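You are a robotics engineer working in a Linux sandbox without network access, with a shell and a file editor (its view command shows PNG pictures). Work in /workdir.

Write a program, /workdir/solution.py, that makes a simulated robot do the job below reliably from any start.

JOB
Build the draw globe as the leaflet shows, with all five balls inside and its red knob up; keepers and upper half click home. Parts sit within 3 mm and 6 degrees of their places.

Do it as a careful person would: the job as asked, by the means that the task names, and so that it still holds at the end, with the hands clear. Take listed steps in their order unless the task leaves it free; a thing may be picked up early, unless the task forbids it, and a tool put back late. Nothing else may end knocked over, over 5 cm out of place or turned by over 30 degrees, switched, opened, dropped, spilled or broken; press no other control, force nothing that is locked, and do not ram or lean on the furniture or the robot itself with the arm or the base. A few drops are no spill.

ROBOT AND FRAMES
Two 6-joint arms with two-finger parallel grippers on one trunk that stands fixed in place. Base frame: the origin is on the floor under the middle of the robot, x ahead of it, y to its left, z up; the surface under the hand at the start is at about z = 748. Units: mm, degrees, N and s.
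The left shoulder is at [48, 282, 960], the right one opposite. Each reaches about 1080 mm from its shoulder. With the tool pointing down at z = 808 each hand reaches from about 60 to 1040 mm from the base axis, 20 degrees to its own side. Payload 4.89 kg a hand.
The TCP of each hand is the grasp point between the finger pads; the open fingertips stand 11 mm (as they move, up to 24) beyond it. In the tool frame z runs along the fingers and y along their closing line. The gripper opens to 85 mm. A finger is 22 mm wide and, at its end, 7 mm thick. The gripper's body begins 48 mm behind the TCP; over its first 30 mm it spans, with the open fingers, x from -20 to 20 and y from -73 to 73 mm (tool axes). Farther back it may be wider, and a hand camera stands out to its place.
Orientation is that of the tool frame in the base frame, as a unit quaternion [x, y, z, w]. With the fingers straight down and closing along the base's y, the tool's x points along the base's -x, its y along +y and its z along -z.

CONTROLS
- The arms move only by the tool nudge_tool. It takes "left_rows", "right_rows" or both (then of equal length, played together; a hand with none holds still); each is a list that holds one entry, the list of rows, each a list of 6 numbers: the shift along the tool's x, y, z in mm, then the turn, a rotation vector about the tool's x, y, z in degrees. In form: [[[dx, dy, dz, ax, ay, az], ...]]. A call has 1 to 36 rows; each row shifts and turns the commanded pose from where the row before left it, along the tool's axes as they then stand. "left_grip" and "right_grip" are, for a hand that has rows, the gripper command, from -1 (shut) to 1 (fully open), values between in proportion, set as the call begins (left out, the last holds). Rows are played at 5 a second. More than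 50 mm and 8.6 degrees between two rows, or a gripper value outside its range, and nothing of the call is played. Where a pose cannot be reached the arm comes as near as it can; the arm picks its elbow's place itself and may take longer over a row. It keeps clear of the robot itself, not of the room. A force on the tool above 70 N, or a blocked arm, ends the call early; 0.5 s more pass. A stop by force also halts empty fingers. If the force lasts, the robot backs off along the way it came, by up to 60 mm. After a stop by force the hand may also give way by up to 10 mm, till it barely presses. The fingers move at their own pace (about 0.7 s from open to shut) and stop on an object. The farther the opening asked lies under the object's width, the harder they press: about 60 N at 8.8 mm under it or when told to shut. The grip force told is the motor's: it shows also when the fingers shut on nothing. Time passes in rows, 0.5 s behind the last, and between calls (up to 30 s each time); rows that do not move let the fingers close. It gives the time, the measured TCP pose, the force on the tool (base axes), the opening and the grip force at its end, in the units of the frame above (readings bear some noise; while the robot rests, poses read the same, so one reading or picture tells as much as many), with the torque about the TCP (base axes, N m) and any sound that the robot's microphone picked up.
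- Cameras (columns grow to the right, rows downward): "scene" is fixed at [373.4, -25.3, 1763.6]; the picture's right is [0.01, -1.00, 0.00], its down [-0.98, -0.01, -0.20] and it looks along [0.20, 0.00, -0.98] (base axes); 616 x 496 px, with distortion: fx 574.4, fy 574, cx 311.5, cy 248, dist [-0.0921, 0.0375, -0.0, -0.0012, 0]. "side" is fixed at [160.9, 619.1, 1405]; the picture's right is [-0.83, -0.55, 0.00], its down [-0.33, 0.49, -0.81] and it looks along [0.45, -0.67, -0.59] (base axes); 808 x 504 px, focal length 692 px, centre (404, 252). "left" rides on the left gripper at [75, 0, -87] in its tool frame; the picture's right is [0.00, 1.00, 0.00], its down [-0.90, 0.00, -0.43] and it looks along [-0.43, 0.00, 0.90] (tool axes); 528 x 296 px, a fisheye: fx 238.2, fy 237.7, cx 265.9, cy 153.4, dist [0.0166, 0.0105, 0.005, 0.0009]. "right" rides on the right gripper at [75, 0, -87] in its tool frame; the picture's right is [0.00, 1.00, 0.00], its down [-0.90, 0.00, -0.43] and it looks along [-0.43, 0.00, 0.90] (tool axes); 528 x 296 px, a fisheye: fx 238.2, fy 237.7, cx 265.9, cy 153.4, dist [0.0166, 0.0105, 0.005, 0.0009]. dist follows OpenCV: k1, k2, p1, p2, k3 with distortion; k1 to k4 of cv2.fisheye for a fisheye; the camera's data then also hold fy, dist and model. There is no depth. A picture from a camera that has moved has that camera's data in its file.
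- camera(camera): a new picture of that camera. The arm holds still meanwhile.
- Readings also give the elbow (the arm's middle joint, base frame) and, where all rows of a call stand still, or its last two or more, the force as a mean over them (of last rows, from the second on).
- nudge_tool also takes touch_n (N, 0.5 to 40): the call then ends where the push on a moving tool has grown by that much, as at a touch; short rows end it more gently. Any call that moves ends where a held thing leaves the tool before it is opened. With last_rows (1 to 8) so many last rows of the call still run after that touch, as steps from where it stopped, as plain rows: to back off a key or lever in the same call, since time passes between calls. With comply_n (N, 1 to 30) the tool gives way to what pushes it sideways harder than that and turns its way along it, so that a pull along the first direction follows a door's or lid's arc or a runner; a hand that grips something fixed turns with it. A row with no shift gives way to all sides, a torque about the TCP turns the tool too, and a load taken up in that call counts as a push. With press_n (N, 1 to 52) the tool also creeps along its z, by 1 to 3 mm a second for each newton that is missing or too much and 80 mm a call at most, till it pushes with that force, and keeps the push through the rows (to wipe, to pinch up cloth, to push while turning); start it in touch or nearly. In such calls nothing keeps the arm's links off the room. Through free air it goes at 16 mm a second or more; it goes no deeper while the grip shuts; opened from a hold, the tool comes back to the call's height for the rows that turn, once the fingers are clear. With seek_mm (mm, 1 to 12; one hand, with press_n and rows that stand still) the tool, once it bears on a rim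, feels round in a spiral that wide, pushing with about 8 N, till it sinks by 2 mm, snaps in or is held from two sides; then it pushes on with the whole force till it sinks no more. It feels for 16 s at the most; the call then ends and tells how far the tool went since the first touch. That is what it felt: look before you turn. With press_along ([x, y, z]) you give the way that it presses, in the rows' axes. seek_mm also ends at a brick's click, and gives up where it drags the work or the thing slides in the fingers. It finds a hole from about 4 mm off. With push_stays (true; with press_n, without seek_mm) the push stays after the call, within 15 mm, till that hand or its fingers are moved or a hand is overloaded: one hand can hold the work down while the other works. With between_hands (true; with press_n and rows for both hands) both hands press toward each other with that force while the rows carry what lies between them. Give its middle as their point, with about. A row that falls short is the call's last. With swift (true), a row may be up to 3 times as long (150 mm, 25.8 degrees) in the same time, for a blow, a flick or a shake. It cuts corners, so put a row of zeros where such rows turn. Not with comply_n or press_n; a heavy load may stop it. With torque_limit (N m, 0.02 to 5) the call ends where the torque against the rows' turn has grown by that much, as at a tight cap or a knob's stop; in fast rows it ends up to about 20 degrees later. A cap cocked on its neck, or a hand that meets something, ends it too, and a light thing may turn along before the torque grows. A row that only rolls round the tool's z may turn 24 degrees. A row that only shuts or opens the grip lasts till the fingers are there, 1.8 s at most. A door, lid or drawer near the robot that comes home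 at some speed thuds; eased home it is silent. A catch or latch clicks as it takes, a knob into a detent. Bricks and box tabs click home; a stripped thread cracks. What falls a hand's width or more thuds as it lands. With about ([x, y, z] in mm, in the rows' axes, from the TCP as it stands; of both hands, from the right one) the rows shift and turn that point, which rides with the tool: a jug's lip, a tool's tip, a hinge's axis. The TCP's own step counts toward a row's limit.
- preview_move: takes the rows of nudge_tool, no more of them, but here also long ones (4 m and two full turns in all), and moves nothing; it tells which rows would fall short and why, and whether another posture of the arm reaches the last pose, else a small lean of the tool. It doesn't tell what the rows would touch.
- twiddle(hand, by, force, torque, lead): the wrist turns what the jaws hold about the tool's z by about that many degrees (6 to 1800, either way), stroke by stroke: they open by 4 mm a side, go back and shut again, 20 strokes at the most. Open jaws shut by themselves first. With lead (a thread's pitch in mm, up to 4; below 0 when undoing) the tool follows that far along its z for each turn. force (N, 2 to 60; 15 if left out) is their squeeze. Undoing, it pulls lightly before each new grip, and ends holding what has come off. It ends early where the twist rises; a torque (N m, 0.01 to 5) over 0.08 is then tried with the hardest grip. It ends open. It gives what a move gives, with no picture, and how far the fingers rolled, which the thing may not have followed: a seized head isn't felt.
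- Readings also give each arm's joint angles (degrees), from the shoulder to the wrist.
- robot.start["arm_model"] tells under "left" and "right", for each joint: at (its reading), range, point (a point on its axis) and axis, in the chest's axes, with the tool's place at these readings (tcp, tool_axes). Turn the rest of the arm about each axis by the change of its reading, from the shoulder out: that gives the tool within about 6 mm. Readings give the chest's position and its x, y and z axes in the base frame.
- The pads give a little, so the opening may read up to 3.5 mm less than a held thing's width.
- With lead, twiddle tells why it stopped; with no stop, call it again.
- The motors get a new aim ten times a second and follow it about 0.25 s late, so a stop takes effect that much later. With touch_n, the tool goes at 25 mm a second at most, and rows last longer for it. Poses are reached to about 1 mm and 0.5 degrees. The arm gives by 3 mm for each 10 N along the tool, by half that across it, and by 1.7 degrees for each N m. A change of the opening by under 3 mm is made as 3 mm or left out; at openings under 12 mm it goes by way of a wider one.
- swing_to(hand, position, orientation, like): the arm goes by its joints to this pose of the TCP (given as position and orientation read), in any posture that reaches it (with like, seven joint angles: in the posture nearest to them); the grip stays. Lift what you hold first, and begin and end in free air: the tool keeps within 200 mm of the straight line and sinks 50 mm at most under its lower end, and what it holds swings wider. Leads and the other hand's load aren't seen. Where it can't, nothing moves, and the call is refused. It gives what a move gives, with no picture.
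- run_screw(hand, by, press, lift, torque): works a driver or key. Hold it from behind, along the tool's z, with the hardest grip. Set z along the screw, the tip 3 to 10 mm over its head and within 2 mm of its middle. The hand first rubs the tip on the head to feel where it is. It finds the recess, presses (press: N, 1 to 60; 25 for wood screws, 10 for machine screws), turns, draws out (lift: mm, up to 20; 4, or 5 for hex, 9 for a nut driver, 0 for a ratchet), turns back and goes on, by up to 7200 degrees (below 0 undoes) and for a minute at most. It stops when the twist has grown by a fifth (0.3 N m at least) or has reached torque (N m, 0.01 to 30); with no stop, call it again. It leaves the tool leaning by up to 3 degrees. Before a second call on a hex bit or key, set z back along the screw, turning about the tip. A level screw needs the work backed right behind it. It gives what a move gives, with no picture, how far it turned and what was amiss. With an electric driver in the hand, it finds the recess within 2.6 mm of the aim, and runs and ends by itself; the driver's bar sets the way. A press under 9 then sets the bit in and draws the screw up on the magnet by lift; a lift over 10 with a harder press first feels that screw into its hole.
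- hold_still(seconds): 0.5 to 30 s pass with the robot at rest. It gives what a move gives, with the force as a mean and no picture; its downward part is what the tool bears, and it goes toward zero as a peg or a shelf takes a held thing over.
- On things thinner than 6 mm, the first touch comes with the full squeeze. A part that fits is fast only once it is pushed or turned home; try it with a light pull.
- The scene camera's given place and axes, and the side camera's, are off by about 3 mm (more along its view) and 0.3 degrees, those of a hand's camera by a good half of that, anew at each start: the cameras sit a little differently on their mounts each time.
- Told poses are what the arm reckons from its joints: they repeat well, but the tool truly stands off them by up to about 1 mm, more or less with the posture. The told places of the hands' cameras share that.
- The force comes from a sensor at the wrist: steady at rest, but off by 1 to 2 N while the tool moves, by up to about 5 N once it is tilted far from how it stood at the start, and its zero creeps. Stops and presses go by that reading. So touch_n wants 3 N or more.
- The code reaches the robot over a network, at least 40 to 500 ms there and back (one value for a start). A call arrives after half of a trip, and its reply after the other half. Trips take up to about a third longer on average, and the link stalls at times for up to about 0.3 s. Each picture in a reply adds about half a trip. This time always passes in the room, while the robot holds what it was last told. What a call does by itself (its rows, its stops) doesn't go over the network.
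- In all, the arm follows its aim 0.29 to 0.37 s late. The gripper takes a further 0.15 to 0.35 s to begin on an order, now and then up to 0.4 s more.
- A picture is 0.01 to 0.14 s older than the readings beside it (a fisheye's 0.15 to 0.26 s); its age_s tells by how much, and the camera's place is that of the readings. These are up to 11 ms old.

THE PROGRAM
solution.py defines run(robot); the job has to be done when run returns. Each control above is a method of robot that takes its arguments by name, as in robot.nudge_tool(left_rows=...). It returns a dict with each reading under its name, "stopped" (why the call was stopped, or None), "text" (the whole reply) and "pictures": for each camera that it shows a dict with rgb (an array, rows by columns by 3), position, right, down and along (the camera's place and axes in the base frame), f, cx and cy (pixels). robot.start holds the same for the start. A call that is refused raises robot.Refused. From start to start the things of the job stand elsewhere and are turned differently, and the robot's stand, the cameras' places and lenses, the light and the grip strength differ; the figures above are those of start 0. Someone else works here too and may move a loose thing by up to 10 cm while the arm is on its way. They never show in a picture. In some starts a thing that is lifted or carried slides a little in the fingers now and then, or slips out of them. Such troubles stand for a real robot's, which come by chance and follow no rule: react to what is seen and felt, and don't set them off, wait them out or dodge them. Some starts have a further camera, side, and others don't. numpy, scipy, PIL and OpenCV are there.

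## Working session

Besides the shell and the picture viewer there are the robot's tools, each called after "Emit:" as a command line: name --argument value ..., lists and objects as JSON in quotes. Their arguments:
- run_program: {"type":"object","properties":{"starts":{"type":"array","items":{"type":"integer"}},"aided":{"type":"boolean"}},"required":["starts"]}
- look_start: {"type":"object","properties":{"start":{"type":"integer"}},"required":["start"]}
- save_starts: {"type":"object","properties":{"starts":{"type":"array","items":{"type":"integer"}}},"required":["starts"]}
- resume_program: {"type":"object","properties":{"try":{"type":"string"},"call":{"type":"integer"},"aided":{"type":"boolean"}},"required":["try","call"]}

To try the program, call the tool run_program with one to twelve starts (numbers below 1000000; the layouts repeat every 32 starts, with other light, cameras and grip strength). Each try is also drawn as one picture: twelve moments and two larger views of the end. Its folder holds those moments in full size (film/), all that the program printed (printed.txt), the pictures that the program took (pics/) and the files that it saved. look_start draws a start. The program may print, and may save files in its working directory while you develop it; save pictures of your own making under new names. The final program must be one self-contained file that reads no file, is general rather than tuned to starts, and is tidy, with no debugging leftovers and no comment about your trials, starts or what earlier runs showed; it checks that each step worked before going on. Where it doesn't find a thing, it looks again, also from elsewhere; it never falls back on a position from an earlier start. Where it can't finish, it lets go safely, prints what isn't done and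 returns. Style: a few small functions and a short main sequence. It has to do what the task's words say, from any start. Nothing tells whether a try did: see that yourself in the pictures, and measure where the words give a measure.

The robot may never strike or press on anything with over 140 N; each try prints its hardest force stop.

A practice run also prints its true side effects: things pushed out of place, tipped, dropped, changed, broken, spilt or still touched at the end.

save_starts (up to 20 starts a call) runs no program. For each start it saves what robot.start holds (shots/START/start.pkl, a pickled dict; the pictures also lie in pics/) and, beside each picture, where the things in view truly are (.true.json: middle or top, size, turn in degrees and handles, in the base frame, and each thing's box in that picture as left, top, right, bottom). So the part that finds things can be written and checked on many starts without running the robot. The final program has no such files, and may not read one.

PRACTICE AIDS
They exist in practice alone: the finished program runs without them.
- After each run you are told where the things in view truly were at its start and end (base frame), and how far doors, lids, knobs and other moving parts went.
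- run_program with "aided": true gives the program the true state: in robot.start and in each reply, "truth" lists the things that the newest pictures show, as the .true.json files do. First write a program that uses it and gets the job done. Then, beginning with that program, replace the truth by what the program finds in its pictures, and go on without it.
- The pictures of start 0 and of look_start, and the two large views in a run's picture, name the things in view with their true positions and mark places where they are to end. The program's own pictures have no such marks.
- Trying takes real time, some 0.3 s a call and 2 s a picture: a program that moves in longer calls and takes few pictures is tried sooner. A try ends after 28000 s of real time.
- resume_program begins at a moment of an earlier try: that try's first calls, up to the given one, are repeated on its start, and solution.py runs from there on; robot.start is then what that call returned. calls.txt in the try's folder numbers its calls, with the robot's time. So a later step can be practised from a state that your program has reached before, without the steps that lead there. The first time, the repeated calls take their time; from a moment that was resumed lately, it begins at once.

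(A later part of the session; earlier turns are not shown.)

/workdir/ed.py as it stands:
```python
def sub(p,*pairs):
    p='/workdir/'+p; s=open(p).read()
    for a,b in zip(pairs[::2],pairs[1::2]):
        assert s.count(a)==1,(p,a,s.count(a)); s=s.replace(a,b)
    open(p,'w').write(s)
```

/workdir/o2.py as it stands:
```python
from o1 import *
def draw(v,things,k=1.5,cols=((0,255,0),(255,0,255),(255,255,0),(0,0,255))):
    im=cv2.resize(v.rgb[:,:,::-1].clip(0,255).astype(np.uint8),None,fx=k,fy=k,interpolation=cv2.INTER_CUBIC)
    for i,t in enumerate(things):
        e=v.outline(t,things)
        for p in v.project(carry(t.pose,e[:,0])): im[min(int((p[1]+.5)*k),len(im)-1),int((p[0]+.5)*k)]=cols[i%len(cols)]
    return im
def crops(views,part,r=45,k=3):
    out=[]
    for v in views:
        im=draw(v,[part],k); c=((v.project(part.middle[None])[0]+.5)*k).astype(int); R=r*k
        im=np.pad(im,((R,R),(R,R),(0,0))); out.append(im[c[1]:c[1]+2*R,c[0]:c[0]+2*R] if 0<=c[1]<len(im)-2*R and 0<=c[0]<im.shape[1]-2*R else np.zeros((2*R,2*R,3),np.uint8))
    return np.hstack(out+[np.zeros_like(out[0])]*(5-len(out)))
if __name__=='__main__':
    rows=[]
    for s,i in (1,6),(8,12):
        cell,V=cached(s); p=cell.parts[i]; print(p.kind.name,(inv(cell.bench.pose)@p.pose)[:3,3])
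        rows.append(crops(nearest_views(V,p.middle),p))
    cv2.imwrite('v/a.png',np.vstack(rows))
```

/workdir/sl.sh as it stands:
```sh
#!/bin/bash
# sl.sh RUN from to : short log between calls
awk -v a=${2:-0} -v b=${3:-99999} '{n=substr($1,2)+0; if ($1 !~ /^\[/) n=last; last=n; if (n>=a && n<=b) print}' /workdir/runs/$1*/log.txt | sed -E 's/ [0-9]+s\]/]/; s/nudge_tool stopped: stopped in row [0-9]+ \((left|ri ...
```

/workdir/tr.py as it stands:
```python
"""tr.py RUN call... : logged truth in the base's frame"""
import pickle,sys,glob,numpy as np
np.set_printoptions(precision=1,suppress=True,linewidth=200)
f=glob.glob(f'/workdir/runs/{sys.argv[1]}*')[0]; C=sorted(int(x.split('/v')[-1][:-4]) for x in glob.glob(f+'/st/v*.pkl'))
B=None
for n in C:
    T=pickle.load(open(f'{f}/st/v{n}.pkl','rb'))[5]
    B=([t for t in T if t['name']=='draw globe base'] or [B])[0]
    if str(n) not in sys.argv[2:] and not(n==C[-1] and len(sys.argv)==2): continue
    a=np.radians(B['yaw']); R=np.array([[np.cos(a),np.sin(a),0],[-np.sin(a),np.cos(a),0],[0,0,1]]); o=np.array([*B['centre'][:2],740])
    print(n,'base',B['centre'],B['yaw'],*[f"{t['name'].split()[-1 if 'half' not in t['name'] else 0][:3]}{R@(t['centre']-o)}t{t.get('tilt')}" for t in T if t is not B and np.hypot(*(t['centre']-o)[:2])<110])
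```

Emit:
run_program --starts '[7,9,0,24,1,14]' --aided true

```text
start 7: the program ran to its end; ended at 1383 s after 544 calls; force stops 0; side effects: none; picture: runs/019_start7/film.png
truly, at the start (base frame, mm): draw globe base middle [690.0, -20.0, 752.0], turned -90.0 degrees; forked upright middle [505.0, 48.0, 799.0], turned -166.0 degrees; forked upright middle [788.0, -34.0, 799.0], turned 95.0 degrees; lower globe half middle [755.0, 188.0, 779.0], turned -90.0 degrees; number ball middle [487.0, -46.0, 747.0], turned -117.0 degrees; number ball middle [740.0, -176.0, 755.0], turned 160.0 degrees; number ball middle [565.0, -98.0, 747.0], turned 131.0 degrees; number ball middle [818.0, -118.0, 747.0], turned -118.0 degrees; number ball middle [661.0, -176.0, 755.0], turned 98.0 degrees; hand wheel middle [575.0, 61.0, 761.0], turned -99.0 degrees; axle keeper middle [603.0, 152.0, 756.0], turned -135.0 degrees; axle keeper middle [600.0, 302.0, 748.0], turned -85.0 degrees; upper globe half middle [630.0, -273.0, 785.0], turned 25.0 degrees; folded blue t-shirt middle [656.0, 458.0, 791.0], turned -90.0 degrees; thumb nut middle [560.0, -430.0, 756.0], turned -90.0 degrees; drip catcher middle [630.0, -430.0, 761.0], turned -90.0 degrees
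truly, at the end (base frame, mm): draw globe base middle [691.0, -20.0, 752.0], turned -90.0 degrees; forked upright middle [691.0, 53.0, 805.0], turned -90.0 degrees; forked upright middle [691.0, -93.0, 805.0], turned 91.0 degrees; lower globe half middle [690.0, -21.0, 825.0], turned -90.0 degrees; number ball middle [709.0, -16.0, 817.0], turned 46.0 degrees; number ball middle [696.0, -9.0, 813.0], turned -154.0 degrees; number ball middle [688.0, -21.0, 813.0], turned 110.0 degrees; number ball middle [676.0, -30.0, 816.0], turned -6.0 degrees; number ball middle [701.0, -28.0, 813.0], turned 68.0 degrees; hand wheel middle [691.0, -112.0, 850.0], turned -90.0 degrees; axle keeper middle [691.0, 53.0, 867.0], turned 87.0 degrees; axle keeper middle [691.0, -93.0, 867.0], turned -89.0 degrees; upper globe half middle [692.0, -21.0, 888.0], turned 28.0 degrees; thumb nut middle [560.0, -505.0, 756.0], turned -90.0 degrees; folded blue t-shirt middle [656.0, 458.0, 791.0], turned -90.0 degrees; bridge bar middle [560.0, -675.0, 754.0], turned -90.0 degrees
keeper: it slipped out of the fingers
hand wheel: it slipped out of the fingers
hand wheel: it is not where it was
hand wheel: the right arm has no clear way
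Not done: keeper was not heard to click

start 9: the program ran to its end; ended at 1062 s after 416 calls; force stops 0; side effects: none; picture: runs/019_start9/film.png
truly, at the start (base frame, mm): draw globe base middle [590.0, 30.0, 752.0], turned -90.0 degrees; forked upright middle [681.0, 46.0, 799.0], turned 134.0 degrees; forked upright middle [473.0, 109.0, 799.0], turned 153.0 degrees; lower globe half middle [655.0, 238.0, 779.0], turned -90.0 degrees; number ball middle [456.0, 7.0, 751.0], turned -124.0 degrees; number ball middle [396.0, 7.0, 747.0], turned -113.0 degrees; number ball middle [719.0, -30.0, 747.0], turned -52.0 degrees; number ball middle [549.0, -289.0, 747.0], turned -102.0 degrees; number ball middle [421.0, -277.0, 747.0], turned -30.0 degrees; hand wheel middle [434.0, -52.0, 761.0], turned -103.0 degrees; axle keeper middle [762.0, 287.0, 748.0], turned 157.0 degrees; axle keeper middle [422.0, 224.0, 755.0], turned -180.0 degrees; upper globe half middle [583.0, -161.0, 785.0], turned -11.0 degrees; folded blue t-shirt middle [556.0, 508.0, 791.0], turned -90.0 degrees; folded blue t-shirt middle [558.0, 515.0, 771.0], turned -89.0 degrees; batter funnel middle [655.0, -415.0, 800.0], turned -90.0 degrees
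truly, at the end (base frame, mm): draw globe base middle [590.0, 46.0, 752.0], turned -90.0 degrees; forked upright middle [590.0, -27.0, 805.0], turned 90.0 degrees; forked upright middle [591.0, 119.0, 805.0], turned 90.0 degrees; lower globe half middle [590.0, 45.0, 825.0], turned -90.0 degrees; number ball middle [590.0, 45.0, 819.0], turned -8.0 degrees; number ball middle [603.0, 43.0, 813.0], turned -112.0 degrees; number ball middle [584.0, 57.0, 813.0], turned 72.0 degrees; number ball middle [576.0, 44.0, 813.0], turned -114.0 degrees; number ball middle [586.0, 32.0, 813.0], turned -54.0 degrees; hand wheel middle [587.0, -73.0, 762.0], turned 91.0 degrees; axle keeper middle [591.0, 119.0, 867.0], turned 90.0 degrees; axle keeper middle [590.0, -27.0, 867.0], turned -89.0 degrees; upper globe half middle [591.0, 45.0, 888.0], turned -11.0 degrees; folded blue t-shirt middle [556.0, 508.0, 791.0], turned -90.0 degrees; folded blue t-shirt middle [558.0, 515.0, 771.0], turned -89.0 degrees; bridge bar middle [460.0, -625.0, 754.0], turned -90.0 degrees
The draw globe is built.

start 0: the program ran to its end; ended at 862 s after 355 calls; force stops 0; side effects: none; picture: runs/019_start0/film.png
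truly, at the start (base frame, mm): draw globe base middle [664.0, 65.0, 752.0], turned -180.0 degrees; forked upright middle [617.0, 310.0, 807.0], turned -48.0 degrees; forked upright middle [539.0, -79.0, 799.0], turned -79.0 degrees; lower globe half middle [705.0, 238.0, 779.0], turned -90.0 degrees; number ball middle [488.0, -72.0, 747.0], turned -140.0 degrees; number ball middle [670.0, -113.0, 755.0], turned -159.0 degrees; number ball middle [550.0, -41.0, 747.0], turned -144.0 degrees; number ball middle [729.0, -286.0, 747.0], turned -175.0 degrees; number ball middle [586.0, -182.0, 755.0], turned -18.0 degrees; hand wheel middle [742.0, -49.0, 761.0], turned -46.0 degrees; axle keeper middle [483.0, 159.0, 756.0], turned -108.0 degrees; axle keeper middle [497.0, 99.0, 748.0], turned -70.0 degrees; upper globe half middle [710.0, -195.0, 785.0], turned -90.0 degrees; batter funnel middle [705.0, -415.0, 800.0], turned -90.0 degrees; drip catcher middle [580.0, -380.0, 761.0], turned -90.0 degrees; thumb nut middle [510.0, -380.0, 756.0], turned -90.0 degrees
truly, at the end (base frame, mm): draw globe base middle [664.0, 66.0, 752.0], turned 180.0 degrees; forked upright middle [591.0, 66.0, 805.0], turned 180.0 degrees; forked upright middle [737.0, 65.0, 805.0], turned 0.0 degrees; lower globe half middle [664.0, 66.0, 825.0], turned 180.0 degrees; number ball middle [657.0, 55.0, 813.0], turned -145.0 degrees; number ball middle [651.0, 68.0, 813.0], turned -177.0 degrees; number ball middle [672.0, 56.0, 813.0], turned -13.0 degrees; number ball middle [663.0, 77.0, 813.0], turned -114.0 degrees; number ball middle [676.0, 71.0, 813.0], turned -75.0 degrees; hand wheel middle [572.0, 66.0, 850.0], turned -180.0 degrees; axle keeper middle [591.0,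 66.0, 867.0], turned -180.0 degrees; axle keeper middle [737.0, 65.0, 867.0], turned 180.0 degrees; upper globe half middle [664.0, 65.0, 888.0], turned -29.0 degrees; folded blue t-shirt middle [606.0, 508.0, 791.0], turned -90.0 degrees; folded blue t-shirt middle [608.0, 515.0, 771.0], turned -89.0 degrees; bridge bar middle [510.0, -625.0, 754.0], turned -90.0 degrees
The draw globe is built.

start 24: the program ran to its end; ended at 1204 s after 439 calls; force stops 0; side effects: none; picture: runs/019_start24/film.png
truly, at the start (base frame, mm): draw globe base middle [648.0, 128.0, 752.0], turned -89.0 degrees; forked upright middle [740.0, 189.0, 799.0], turned -34.0 degrees; forked upright middle [606.0, 451.0, 799.0], turned -103.0 degrees; lower globe half middle [705.0, 338.0, 779.0], turned -90.0 degrees; number ball middle [520.0, 129.0, 751.0], turned -168.0 degrees; number ball middle [449.0, 117.0, 747.0], turned 98.0 degrees; number ball middle [555.0, -61.0, 755.0], turned -108.0 degrees; number ball middle [503.0, -71.0, 755.0], turned -55.0 degrees; number ball middle [522.0, 189.0, 747.0], turned -24.0 degrees; hand wheel middle [540.0, 46.0, 761.0], turned 105.0 degrees; axle keeper middle [471.0, 217.0, 748.0], turned -109.0 degrees; axle keeper middle [563.0, 235.0, 750.0], turned -90.0 degrees; upper globe half middle [657.0, -57.0, 785.0], turned 71.0 degrees; folded blue t-shirt middle [606.0, 608.0, 791.0], turned -90.0 degrees; folded blue t-shirt middle [608.0, 615.0, 771.0], turned -89.0 degrees; folded blue t-shirt middle [596.0, 609.0, 750.0], turned -91.0 degrees
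truly, at the end (base frame, mm): draw globe base middle [648.0, 128.0, 752.0], turned -89.0 degrees; forked upright middle [649.0, 55.0, 805.0], turned -89.0 degrees; forked upright middle [647.0, 201.0, 805.0], turned -89.0 degrees; lower globe half middle [648.0, 129.0, 825.0], turned -89.0 degrees; number ball middle [517.0, 129.0, 751.0], turned -168.0 degrees; number ball middle [637.0, 122.0, 813.0], turned -32.0 degrees; number ball middle [645.0, 136.0, 813.0], turned 164.0 degrees; number ball middle [660.0, 131.0, 813.0], turned 83.0 degrees; number ball middle [652.0, 118.0, 813.0], turned 19.0 degrees; hand wheel middle [649.0, 36.0, 850.0], turned 91.0 degrees; axle keeper middle [647.0, 201.0, 867.0], turned 91.0 degrees; axle keeper middle [649.0, 55.0, 867.0], turned 91.0 degrees; upper globe half middle [657.0, -57.0, 785.0], turned 71.0 degrees; folded blue t-shirt middle [606.0, 608.0, 791.0], turned -90.0 degrees; bridge bar middle [510.0, -525.0, 754.0], turned -90.0 degrees; folded blue t-shirt middle [608.0, 615.0, 771.0], turned -89.0 degrees
ball: the fingers met something
ball: the fingers met something
ball: the fingers met something
ball: the fingers met something
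ball: the fingers met something
ball: the fingers met something
ball: the fingers met something
ball: the fingers met something
Not done: ball not fitted (1); upper half not fitted (1)

start 1: the program ran to its end; ended at 1199 s after 429 calls; force stops 0; side effects: none; picture: runs/019_start1/film.png
truly, at the start (base frame, mm): draw globe base middle [627.0, -23.0, 752.0], turned -92.0 degrees; forked upright middle [514.0, 329.0, 780.0], turned -92.0 degrees; forked upright middle [462.0, 174.0, 799.0], turned 114.0 degrees; lower globe half middle [705.0, 188.0, 779.0], turned -90.0 degrees; number ball middle [470.0, -120.0, 747.0], turned 157.0 degrees; number ball middle [454.0, -291.0, 747.0], turned 35.0 degrees; number ball middle [619.0, -160.0, 755.0], turned -151.0 degrees; number ball middle [439.0, 63.0, 747.0], turned 176.0 degrees; number ball middle [504.0, 49.0, 747.0], turned -70.0 degrees; hand wheel middle [526.0, -109.0, 761.0], turned -117.0 degrees; axle keeper middle [574.0, 265.0, 756.0], turned 49.0 degrees; axle keeper middle [747.0, 13.0, 748.0], turned 139.0 degrees; upper globe half middle [595.0, -261.0, 785.0], turned -177.0 degrees; folded blue t-shirt middle [606.0, 458.0, 791.0], turned -90.0 degrees; folded blue t-shirt middle [608.0, 465.0, 771.0], turned -89.0 degrees; draw globe leaflet middle [888.0, -8.0, 873.0], turned -90.0 degrees
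truly, at the end (base frame, mm): draw globe base middle [627.0, -22.0, 752.0], turned -93.0 degrees; forked upright middle [624.0, -95.0, 805.0], turned 87.0 degrees; forked upright middle [631.0, 51.0, 805.0], turned 87.0 degrees; lower globe half middle [628.0, -22.0, 825.0], turned -93.0 degrees; number ball middle [624.0, -34.0, 813.0], turned 14.0 degrees; number ball middle [640.0, -15.0, 813.0], turned -19.0 degrees; number ball middle [639.0, -30.0, 813.0], turned 56.0 degrees; number ball middle [617.0, -21.0, 813.0], turned -148.0 degrees; number ball middle [626.0, -9.0, 813.0], turned -89.0 degrees; hand wheel middle [623.0, -115.0, 850.0], turned -93.0 degrees; axle keeper middle [631.0, 51.0, 867.0], turned 87.0 degrees; axle keeper middle [624.0, -95.0, 867.0], turned 87.0 degrees; upper globe half middle [628.0, -22.0, 888.0], turned -172.0 degrees; thumb nut middle [510.0, -505.0, 756.0], turned -90.0 degrees; folded blue t-shirt middle [606.0, 458.0, 791.0], turned -90.0 degrees; bridge bar middle [510.0, -675.0, 754.0], turned -90.0 degrees
ball: the fingers met something
The draw globe is built.

start 14: the program ran to its end; ended at 915 s after 380 calls; force stops 0; side effects: none; picture: runs/019_start14/film.png
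truly, at the start (base frame, mm): draw globe base middle [715.0, -23.0, 752.0], turned 95.0 degrees; forked upright middle [781.0, -371.0, 778.0], turned -91.0 degrees; forked upright middle [832.0, -258.0, 807.0], turned 150.0 degrees; lower globe half middle [645.0, -238.0, 779.0], turned 90.0 degrees; number ball middle [558.0, 244.0, 747.0], turned -56.0 degrees; number ball middle [772.0, 126.0, 755.0], turned 77.0 degrees; number ball middle [674.0, 114.0, 755.0], turned 56.0 degrees; number ball middle [863.0, 257.0, 755.0], turned 172.0 degrees; number ball middle [907.0, 185.0, 747.0], turned -79.0 degrees; hand wheel middle [868.0, -133.0, 761.0], turned -162.0 degrees; axle keeper middle [741.0, -363.0, 748.0], turned 92.0 degrees; axle keeper middle [855.0, 52.0, 748.0], turned -96.0 degrees; upper globe half middle [640.0, 195.0, 785.0], turned 90.0 degrees; batter funnel middle [645.0, 415.0, 800.0], turned 90.0 degrees; drip catcher middle [770.0, 380.0, 761.0], turned 90.0 degrees; folded blue t-shirt middle [744.0, -508.0, 791.0], turned 90.0 degrees
truly, at the end (base frame, mm): draw globe base middle [717.0, -20.0, 752.0], turned 94.0 degrees; forked upright middle [722.0, -93.0, 805.0], turned -86.0 degrees; forked upright middle [712.0, 53.0, 805.0], turned 94.0 degrees; lower globe half middle [718.0, -21.0, 825.0], turned 94.0 degrees; number ball middle [730.0, -18.0, 813.0], turned -42.0 degrees; number ball middle [706.0, -34.0, 816.0], turned 97.0 degrees; number ball middle [714.0, -22.0, 813.0], turned -13.0 degrees; number ball middle [725.0, -32.0, 813.0], turned 20.0 degrees; number ball middle [719.0, -7.0, 813.0], turned -121.0 degrees; hand wheel middle [712.0, 72.0, 850.0], turned 94.0 degrees; axle keeper middle [722.0, -93.0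, 867.0], turned -83.0 degrees; axle keeper middle [712.0, 53.0, 867.0], turned 93.0 degrees; upper globe half middle [717.0, -21.0, 888.0], turned 57.0 degrees; batter dispenser leaflet middle [459.0, 625.0, 873.0], turned 90.0 degrees; batter funnel middle [645.0, 415.0, 800.0], turned 90.0 degrees; square post middle [620.0, 795.0, 829.0], turned 90.0 degrees
The draw globe is built.
```

```bash
cd /workdir
n=$(grep "== hand wheel" runs/019_start9/log.txt | head -1 | sed -E 's/\[([0-9]+).*/\1/'); W=210 ./sl.sh 019_start9 $((n-1)) $((n+62)) | grep -v "like inspect" | head -44; for r in runs/019*; do echo $r $(grep -c "== lead" $r/log.txt) $(tail -1 $r/log.txt); done
```

```text
[225] like check_globe base 1.07 err[0.5 -1.1 0.0] tilt 0/0 yaw -90/-90.0
[225] globe low[-0.5 0.0] upr[0.2 0.0] upr[0.6 0.4] kee[0.1 0.0] kee[0.4 0.4] base moved [0.2 0.1 0.2]
[225] == hand wheel (real 673s cpu 106s)
[231] like relocate hand wheel 1.16 err[0.6 -1.2 0.6] tilt 61/0 yaw -103/-103.0
[231] pick right cost 0.4 tilt 3/0 w 43 at [-155.8 -82.5 21.6] up [-0.0 1.0 -0.1]
[234] there True hand wheel edge 0.58 err[0.5 -1.1 0.6] tilt 94/0 yaw -103/-103.0
[239] held gap 42.8
[242] there True hand wheel edge 0.32 err[0.4 -2.8 -3.8] tilt 90/3 yaw 90/90.0
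[242] hold change [-2.6 -0.2 -0.8 -0.0 -2.1 -0.0]
[242] sighted 0.38 [0.4 0.3 -0.5] err[0.4 -2.8 -3.8] tilt 90/3 yaw 90/90.0
[244] short -4.0 F [-0.4 -2.7 -1.1]
[246] pushed False
[252] like check_globe base 0.51 err[0.6 -15.9 0.0] tilt 0/0 yaw -89/-90.0
[252] like check_globe base 0.51 err[0.6 -15.9 0.0] tilt 0/0 yaw -89/-90.0
[256] like check_globe base 0.86 err[0.5 -1.4 0.0] tilt 0/0 yaw -90/-90.0
[256] globe low[-5.1 0.4] upr[0.9 0.0] upr[-1.7 0.6] han[-0.6 4.3] kee[1.4 0.0] kee[-4.7 0.9] base moved [-15.7 -0.0 -0.2]
[256] like fit_one hand wheel 0.71 err[7.5 27.2 88.0] tilt 90/36 yaw 90/91.0
[256] == lead lower half [-0.0 -5.1 -0.0]
[260] sighted 0.57 [0.3 -0.0 0.3] 
[272] like check_globe base 0.80 err[0.7 -0.9 -0.0] tilt 0/0 yaw -90/-90.0
[272] globe low[1.5 0.2] upr[2.2 0.6] upr[0.1 0.4] han[0.0 1.7] kee[-0.1 -0.1] kee[-0.3 0.7] base moved [-0.4 0.2 -0.2]
[272] == lead lower half [0.0 1.5 0.0]
[275] sighted 0.55 [0.9 -0.1 -0.3] 
[287] like check_globe base 0.89 err[0.7 -0.6 -0.0] tilt 0/0 yaw -90/-90.0
[287] globe low[1.5 0.2] upr[0.2 0.1] upr[-0.0 0.3] han[0.3 1.5] kee[-0.3 0.0] kee[-0.2 0.8] base moved [-0.3 0.0 0.1]
[287] == ball (real 834s cpu 126s)
runs/019_start0 2 [355 862s] END real 1004s cpu 121s rss 494
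runs/019_start1 2 [429 1199s] END real 1381s cpu 189s rss 494
runs/019_start14 2 [380 915s] END real 1053s cpu 126s rss 493
runs/019_start24 0 [439 1204s] END real 1388s cpu 362s rss 494
runs/019_start7 0 [544 1383s] END real 1495s cpu 284s rss 536
runs/019_start9 2 [416 1062s] END real 1170s cpu 145s rss 493
```

```bash
cd /workdir; python lv.py 019_start9 238:264,190,90 242:264,190,90 246 256; python tr.py 019_start9 242 246 256; for r in 0 1 14; do grep -B1 "== lead" runs/019_start$r/log.txt | cut -c1-200; done; for r in runs/019*; do grep "hold change" $r/log.txt | grep -vE "\[( *-?0\.0){6}\]" | sed "s|^|${r:9} |" | cut -c1-100; done
```

```text
242 base [590.0, 30.0, 752.0] -90.0 upr[73. -0. 65.]t0 upr[-73.   0.  65.]t0 low[-1.  0. 85.]t0 kee[-73.   0. 127.]t0 kee[ 73.  -0. 127.]t0
246 base [590.0, 46.0, 752.0] -90.0 upr[74. -0. 65.]t2 upr[-75.   1.  65.]t2 low[-5.  1. 86.]t0 whe[104.   1. 113.]t4 kee[-78.   1. 127.]t2 kee[ 76.  -0. 127.]t2
256 base [590.0, 46.0, 752.0] -90.0 upr[74. -0. 65.]t1 upr[-75.   1.  65.]t2 low[-5.  1. 86.]t0 kee[-77.   1. 127.]t2 kee[ 75.  -0. 127.]t1
[323 779s]     globe upp[-1.7  0.7] low[-1.8 -0.1] upr[0.1 0.3] upr[ 0.5 -0.4] han[-0.4 -0.1] kee[-0.5  0.3] kee[0.6 0.0] base moved [-0.5 -0.1  0.0]
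[323 779s] == lead upper half [-1.7  0.0  0.0]
--
[339 820s]     globe upp[-1.2  0.1] low[-1.7 -0.1] upr[-0.4  0.3] upr[ 0.1 -0.6] han[0.0 0.0] kee[-0.5  0.6] kee[-0.1 -0.1] base moved [ 0.4 -0.1 -0.1]
[339 820s] == lead upper half [-1.2  0.0  0.0]
[258 749s]     like fit_one hand wheel 1.33 err[-1.6 -1.4  0.3] tilt 90/1 yaw -92/-92.0
[258 749s] == lead hand wheel [0.3 6.2 0.0]
--
[413 1151s]     globe upp[-1.7  1.1] low[-2.0  0.3] upr[0.2 0.3] upr[-1.0 -0.1] han[0.2 0.7] kee[0.3 0.0] kee[-0.1  0.7] base moved [-0.2  0.0  0.0]
[413 1151s] == lead upper half [-0.1 -1.7 -0.0]
[222 547s]     like fit_one hand wheel 1.30 err[-1.6  0.0  0.1] tilt 2/0 yaw 93/94.0
[222 547s] == lead hand wheel [-0.4  6.4  0.0]
--
[363 866s]     globe upp[-1.6 -0.1] low[-1.8 -0.7] upr[-0.6 -0.2] upr[ 0.4 -0.6] han[ 0.2 -0.8] kee[ 0.7 -0.2] kee[ 0.3 -0.1] base moved [-0.3 -0.1  0.0]
[363 866s] == lead upper half [-0.1  1.6  0.0]
start0 [109 274s]     hold change [-0.9  0.4  1.2 -0.1  0.0 -0.4]
start0 [187 470s]     hold change [ 0.3  0.0  0.7 -0.0 -1.0  0.1]
start0 [233 577s]     hold change [-1.2 -0.1  0.1  0.1 -0.5  0.0]
start0 [253 624s]     hold change [-1.2 -0.0 -0.1  0.0 -0.2  0.0]
start1 [116 326s]     hold change [-1.0 -0.3  0.8  0.1  0.3  0.7]
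start1 [161 463s]     hold change [-4.7  0.2  5.1 -0.1  2.4 -0.0]
start1 [248 723s]     hold change [-2.0  0.0  2.0  0.0 -0.0  0.0]
start14 [180 450s]     hold change [-1.1 -0.0  2.3  0.1  6.9 -0.1]
start14 [273 673s]     hold change [-2.7  0.0  2.4 -0.0 -1.1 -0.0]
start24 [107 247s]     hold change [-0.9 -0.1  1.0 -0.5  0.2  0.4]
start24 [266 644s]     hold change [-2.4 -0.1  2.7  0.1 -1.1  0.0]
start24 [287 697s]     hold change [-2.4 -0.1  2.3  0.0 -1.4  0.0]
start7 [109 254s]     hold change [-0.5 -0.4  1.5  0.1 -0.1  0.4]
start7 [198 494s]     hold change [-1.0 -0.1  2.4  0.1  6.6 -0.0]
start7 [252 654s]     hold change [-1.8 -0.1  6.6  0.0  9.1  0.1]
start9 [107 269s]     hold change [-1.0 -0.3  0.8 -0.1  0.4  0.6]
start9 [215 564s]     hold change [-3.1  0.1  5.7  0.0  8.4 -0.1]
start9 [242 632s]     hold change [-2.6 -0.2 -0.8 -0.0 -2.1 -0.0]
start9 [324 842s]     hold change [-2.9 -0.0  2.9  0.0 -1.3  0.0]
start9 [344 884s]     hold change [-1.4 -0.0  0.9  0.0 -0.2  0.0]
```

View /workdir/v/a.png

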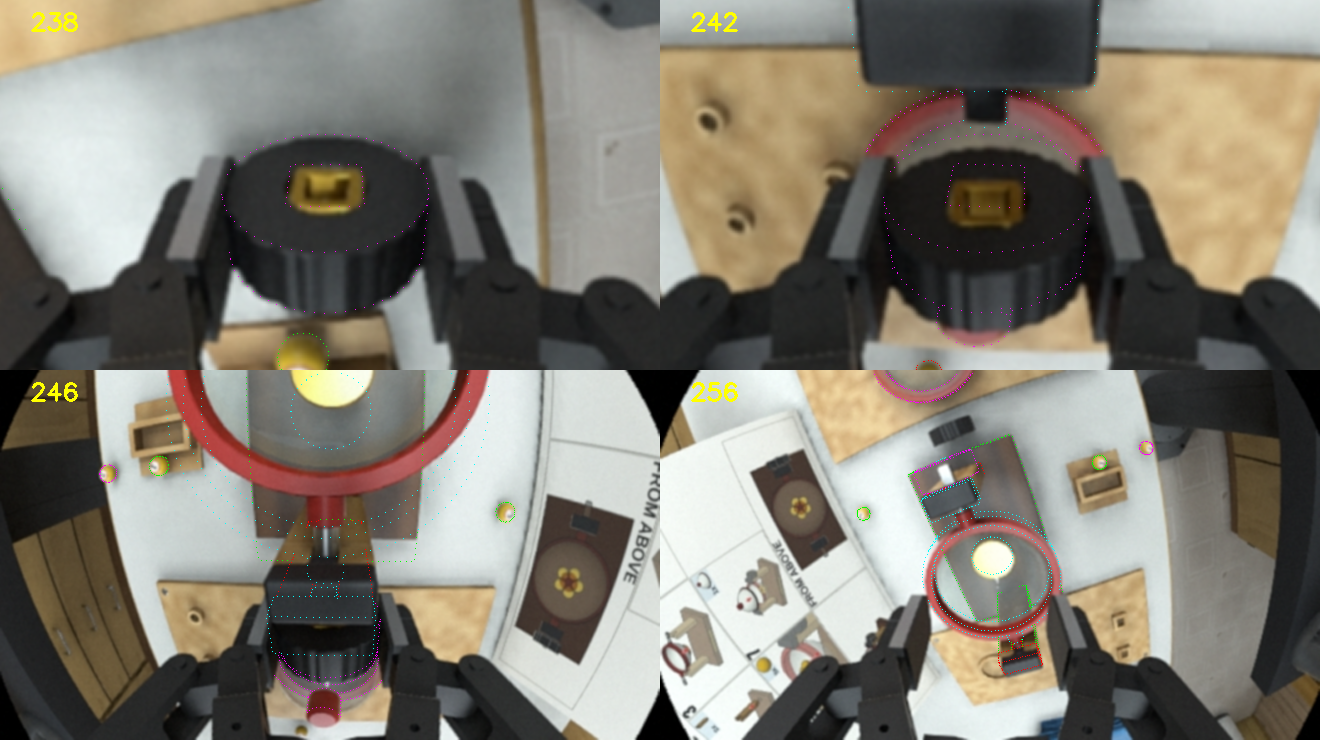

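```bash
cd /workdir; ls; wc -l src/*; cat build.sh; cat sl.sh
```

```text
__pycache__
build.sh
common.py
crop.py
dev.py
ed.py
exp
lv.py
meas.py
mock.py
mont.py
o1.py
o2.py
o3.py
o4.py
o5.py
o6.py
o7.py
o8.py
o9.py
p1.py
p2.py
p3.py
p4.py
p5.py
par.sh
pics
runs
shots
sl.sh
solution.py
src
start0
sv.py
t1.py
t10.py
t2.py
t3.py
t4.py
t5.py
t6.py
t7.py
t8.py
t9.py
tr.py
v
  193 src/a_geometry.py
  199 src/b_models.py
  240 src/c_vision.py
   96 src/d_find.py
  184 src/e_arm.py
   58 src/f_plan.py
  232 src/g_cell.py
  206 src/h_steps.py
  216 src/i_build.py
 1624 total
#!/bin/sh
# usage: build.sh [snippet ...]   (snippets from exp/ are appended)
cd /workdir
cat src/*.py > solution.py
for f in "$@"; do cat exp/$f.py >> solution.py; done
python -c "import ast;ast.parse(open('/workdir/solution.py').read())" && wc -l solution.py
#!/bin/bash
# sl.sh RUN from to : short log between calls
awk -v a=${2:-0} -v b=${3:-99999} '{n=substr($1,2)+0; if ($1 !~ /^\[/) n=last; last=n; if (n>=a && n<=b) print}' /workdir/runs/$1*/log.txt | sed -E 's/ [0-9]+s\]/]/; s/nudge_tool stopped: stopped in row [0-9]+ \((left|right) hand\): the force on the tool changed by as much as was asked/touch/; s/ \| heard: None//; s/nudge_tool stopped: None//; s/  +/ /g; s/\[ /[/g' | cut -c1-${W:-170}
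```

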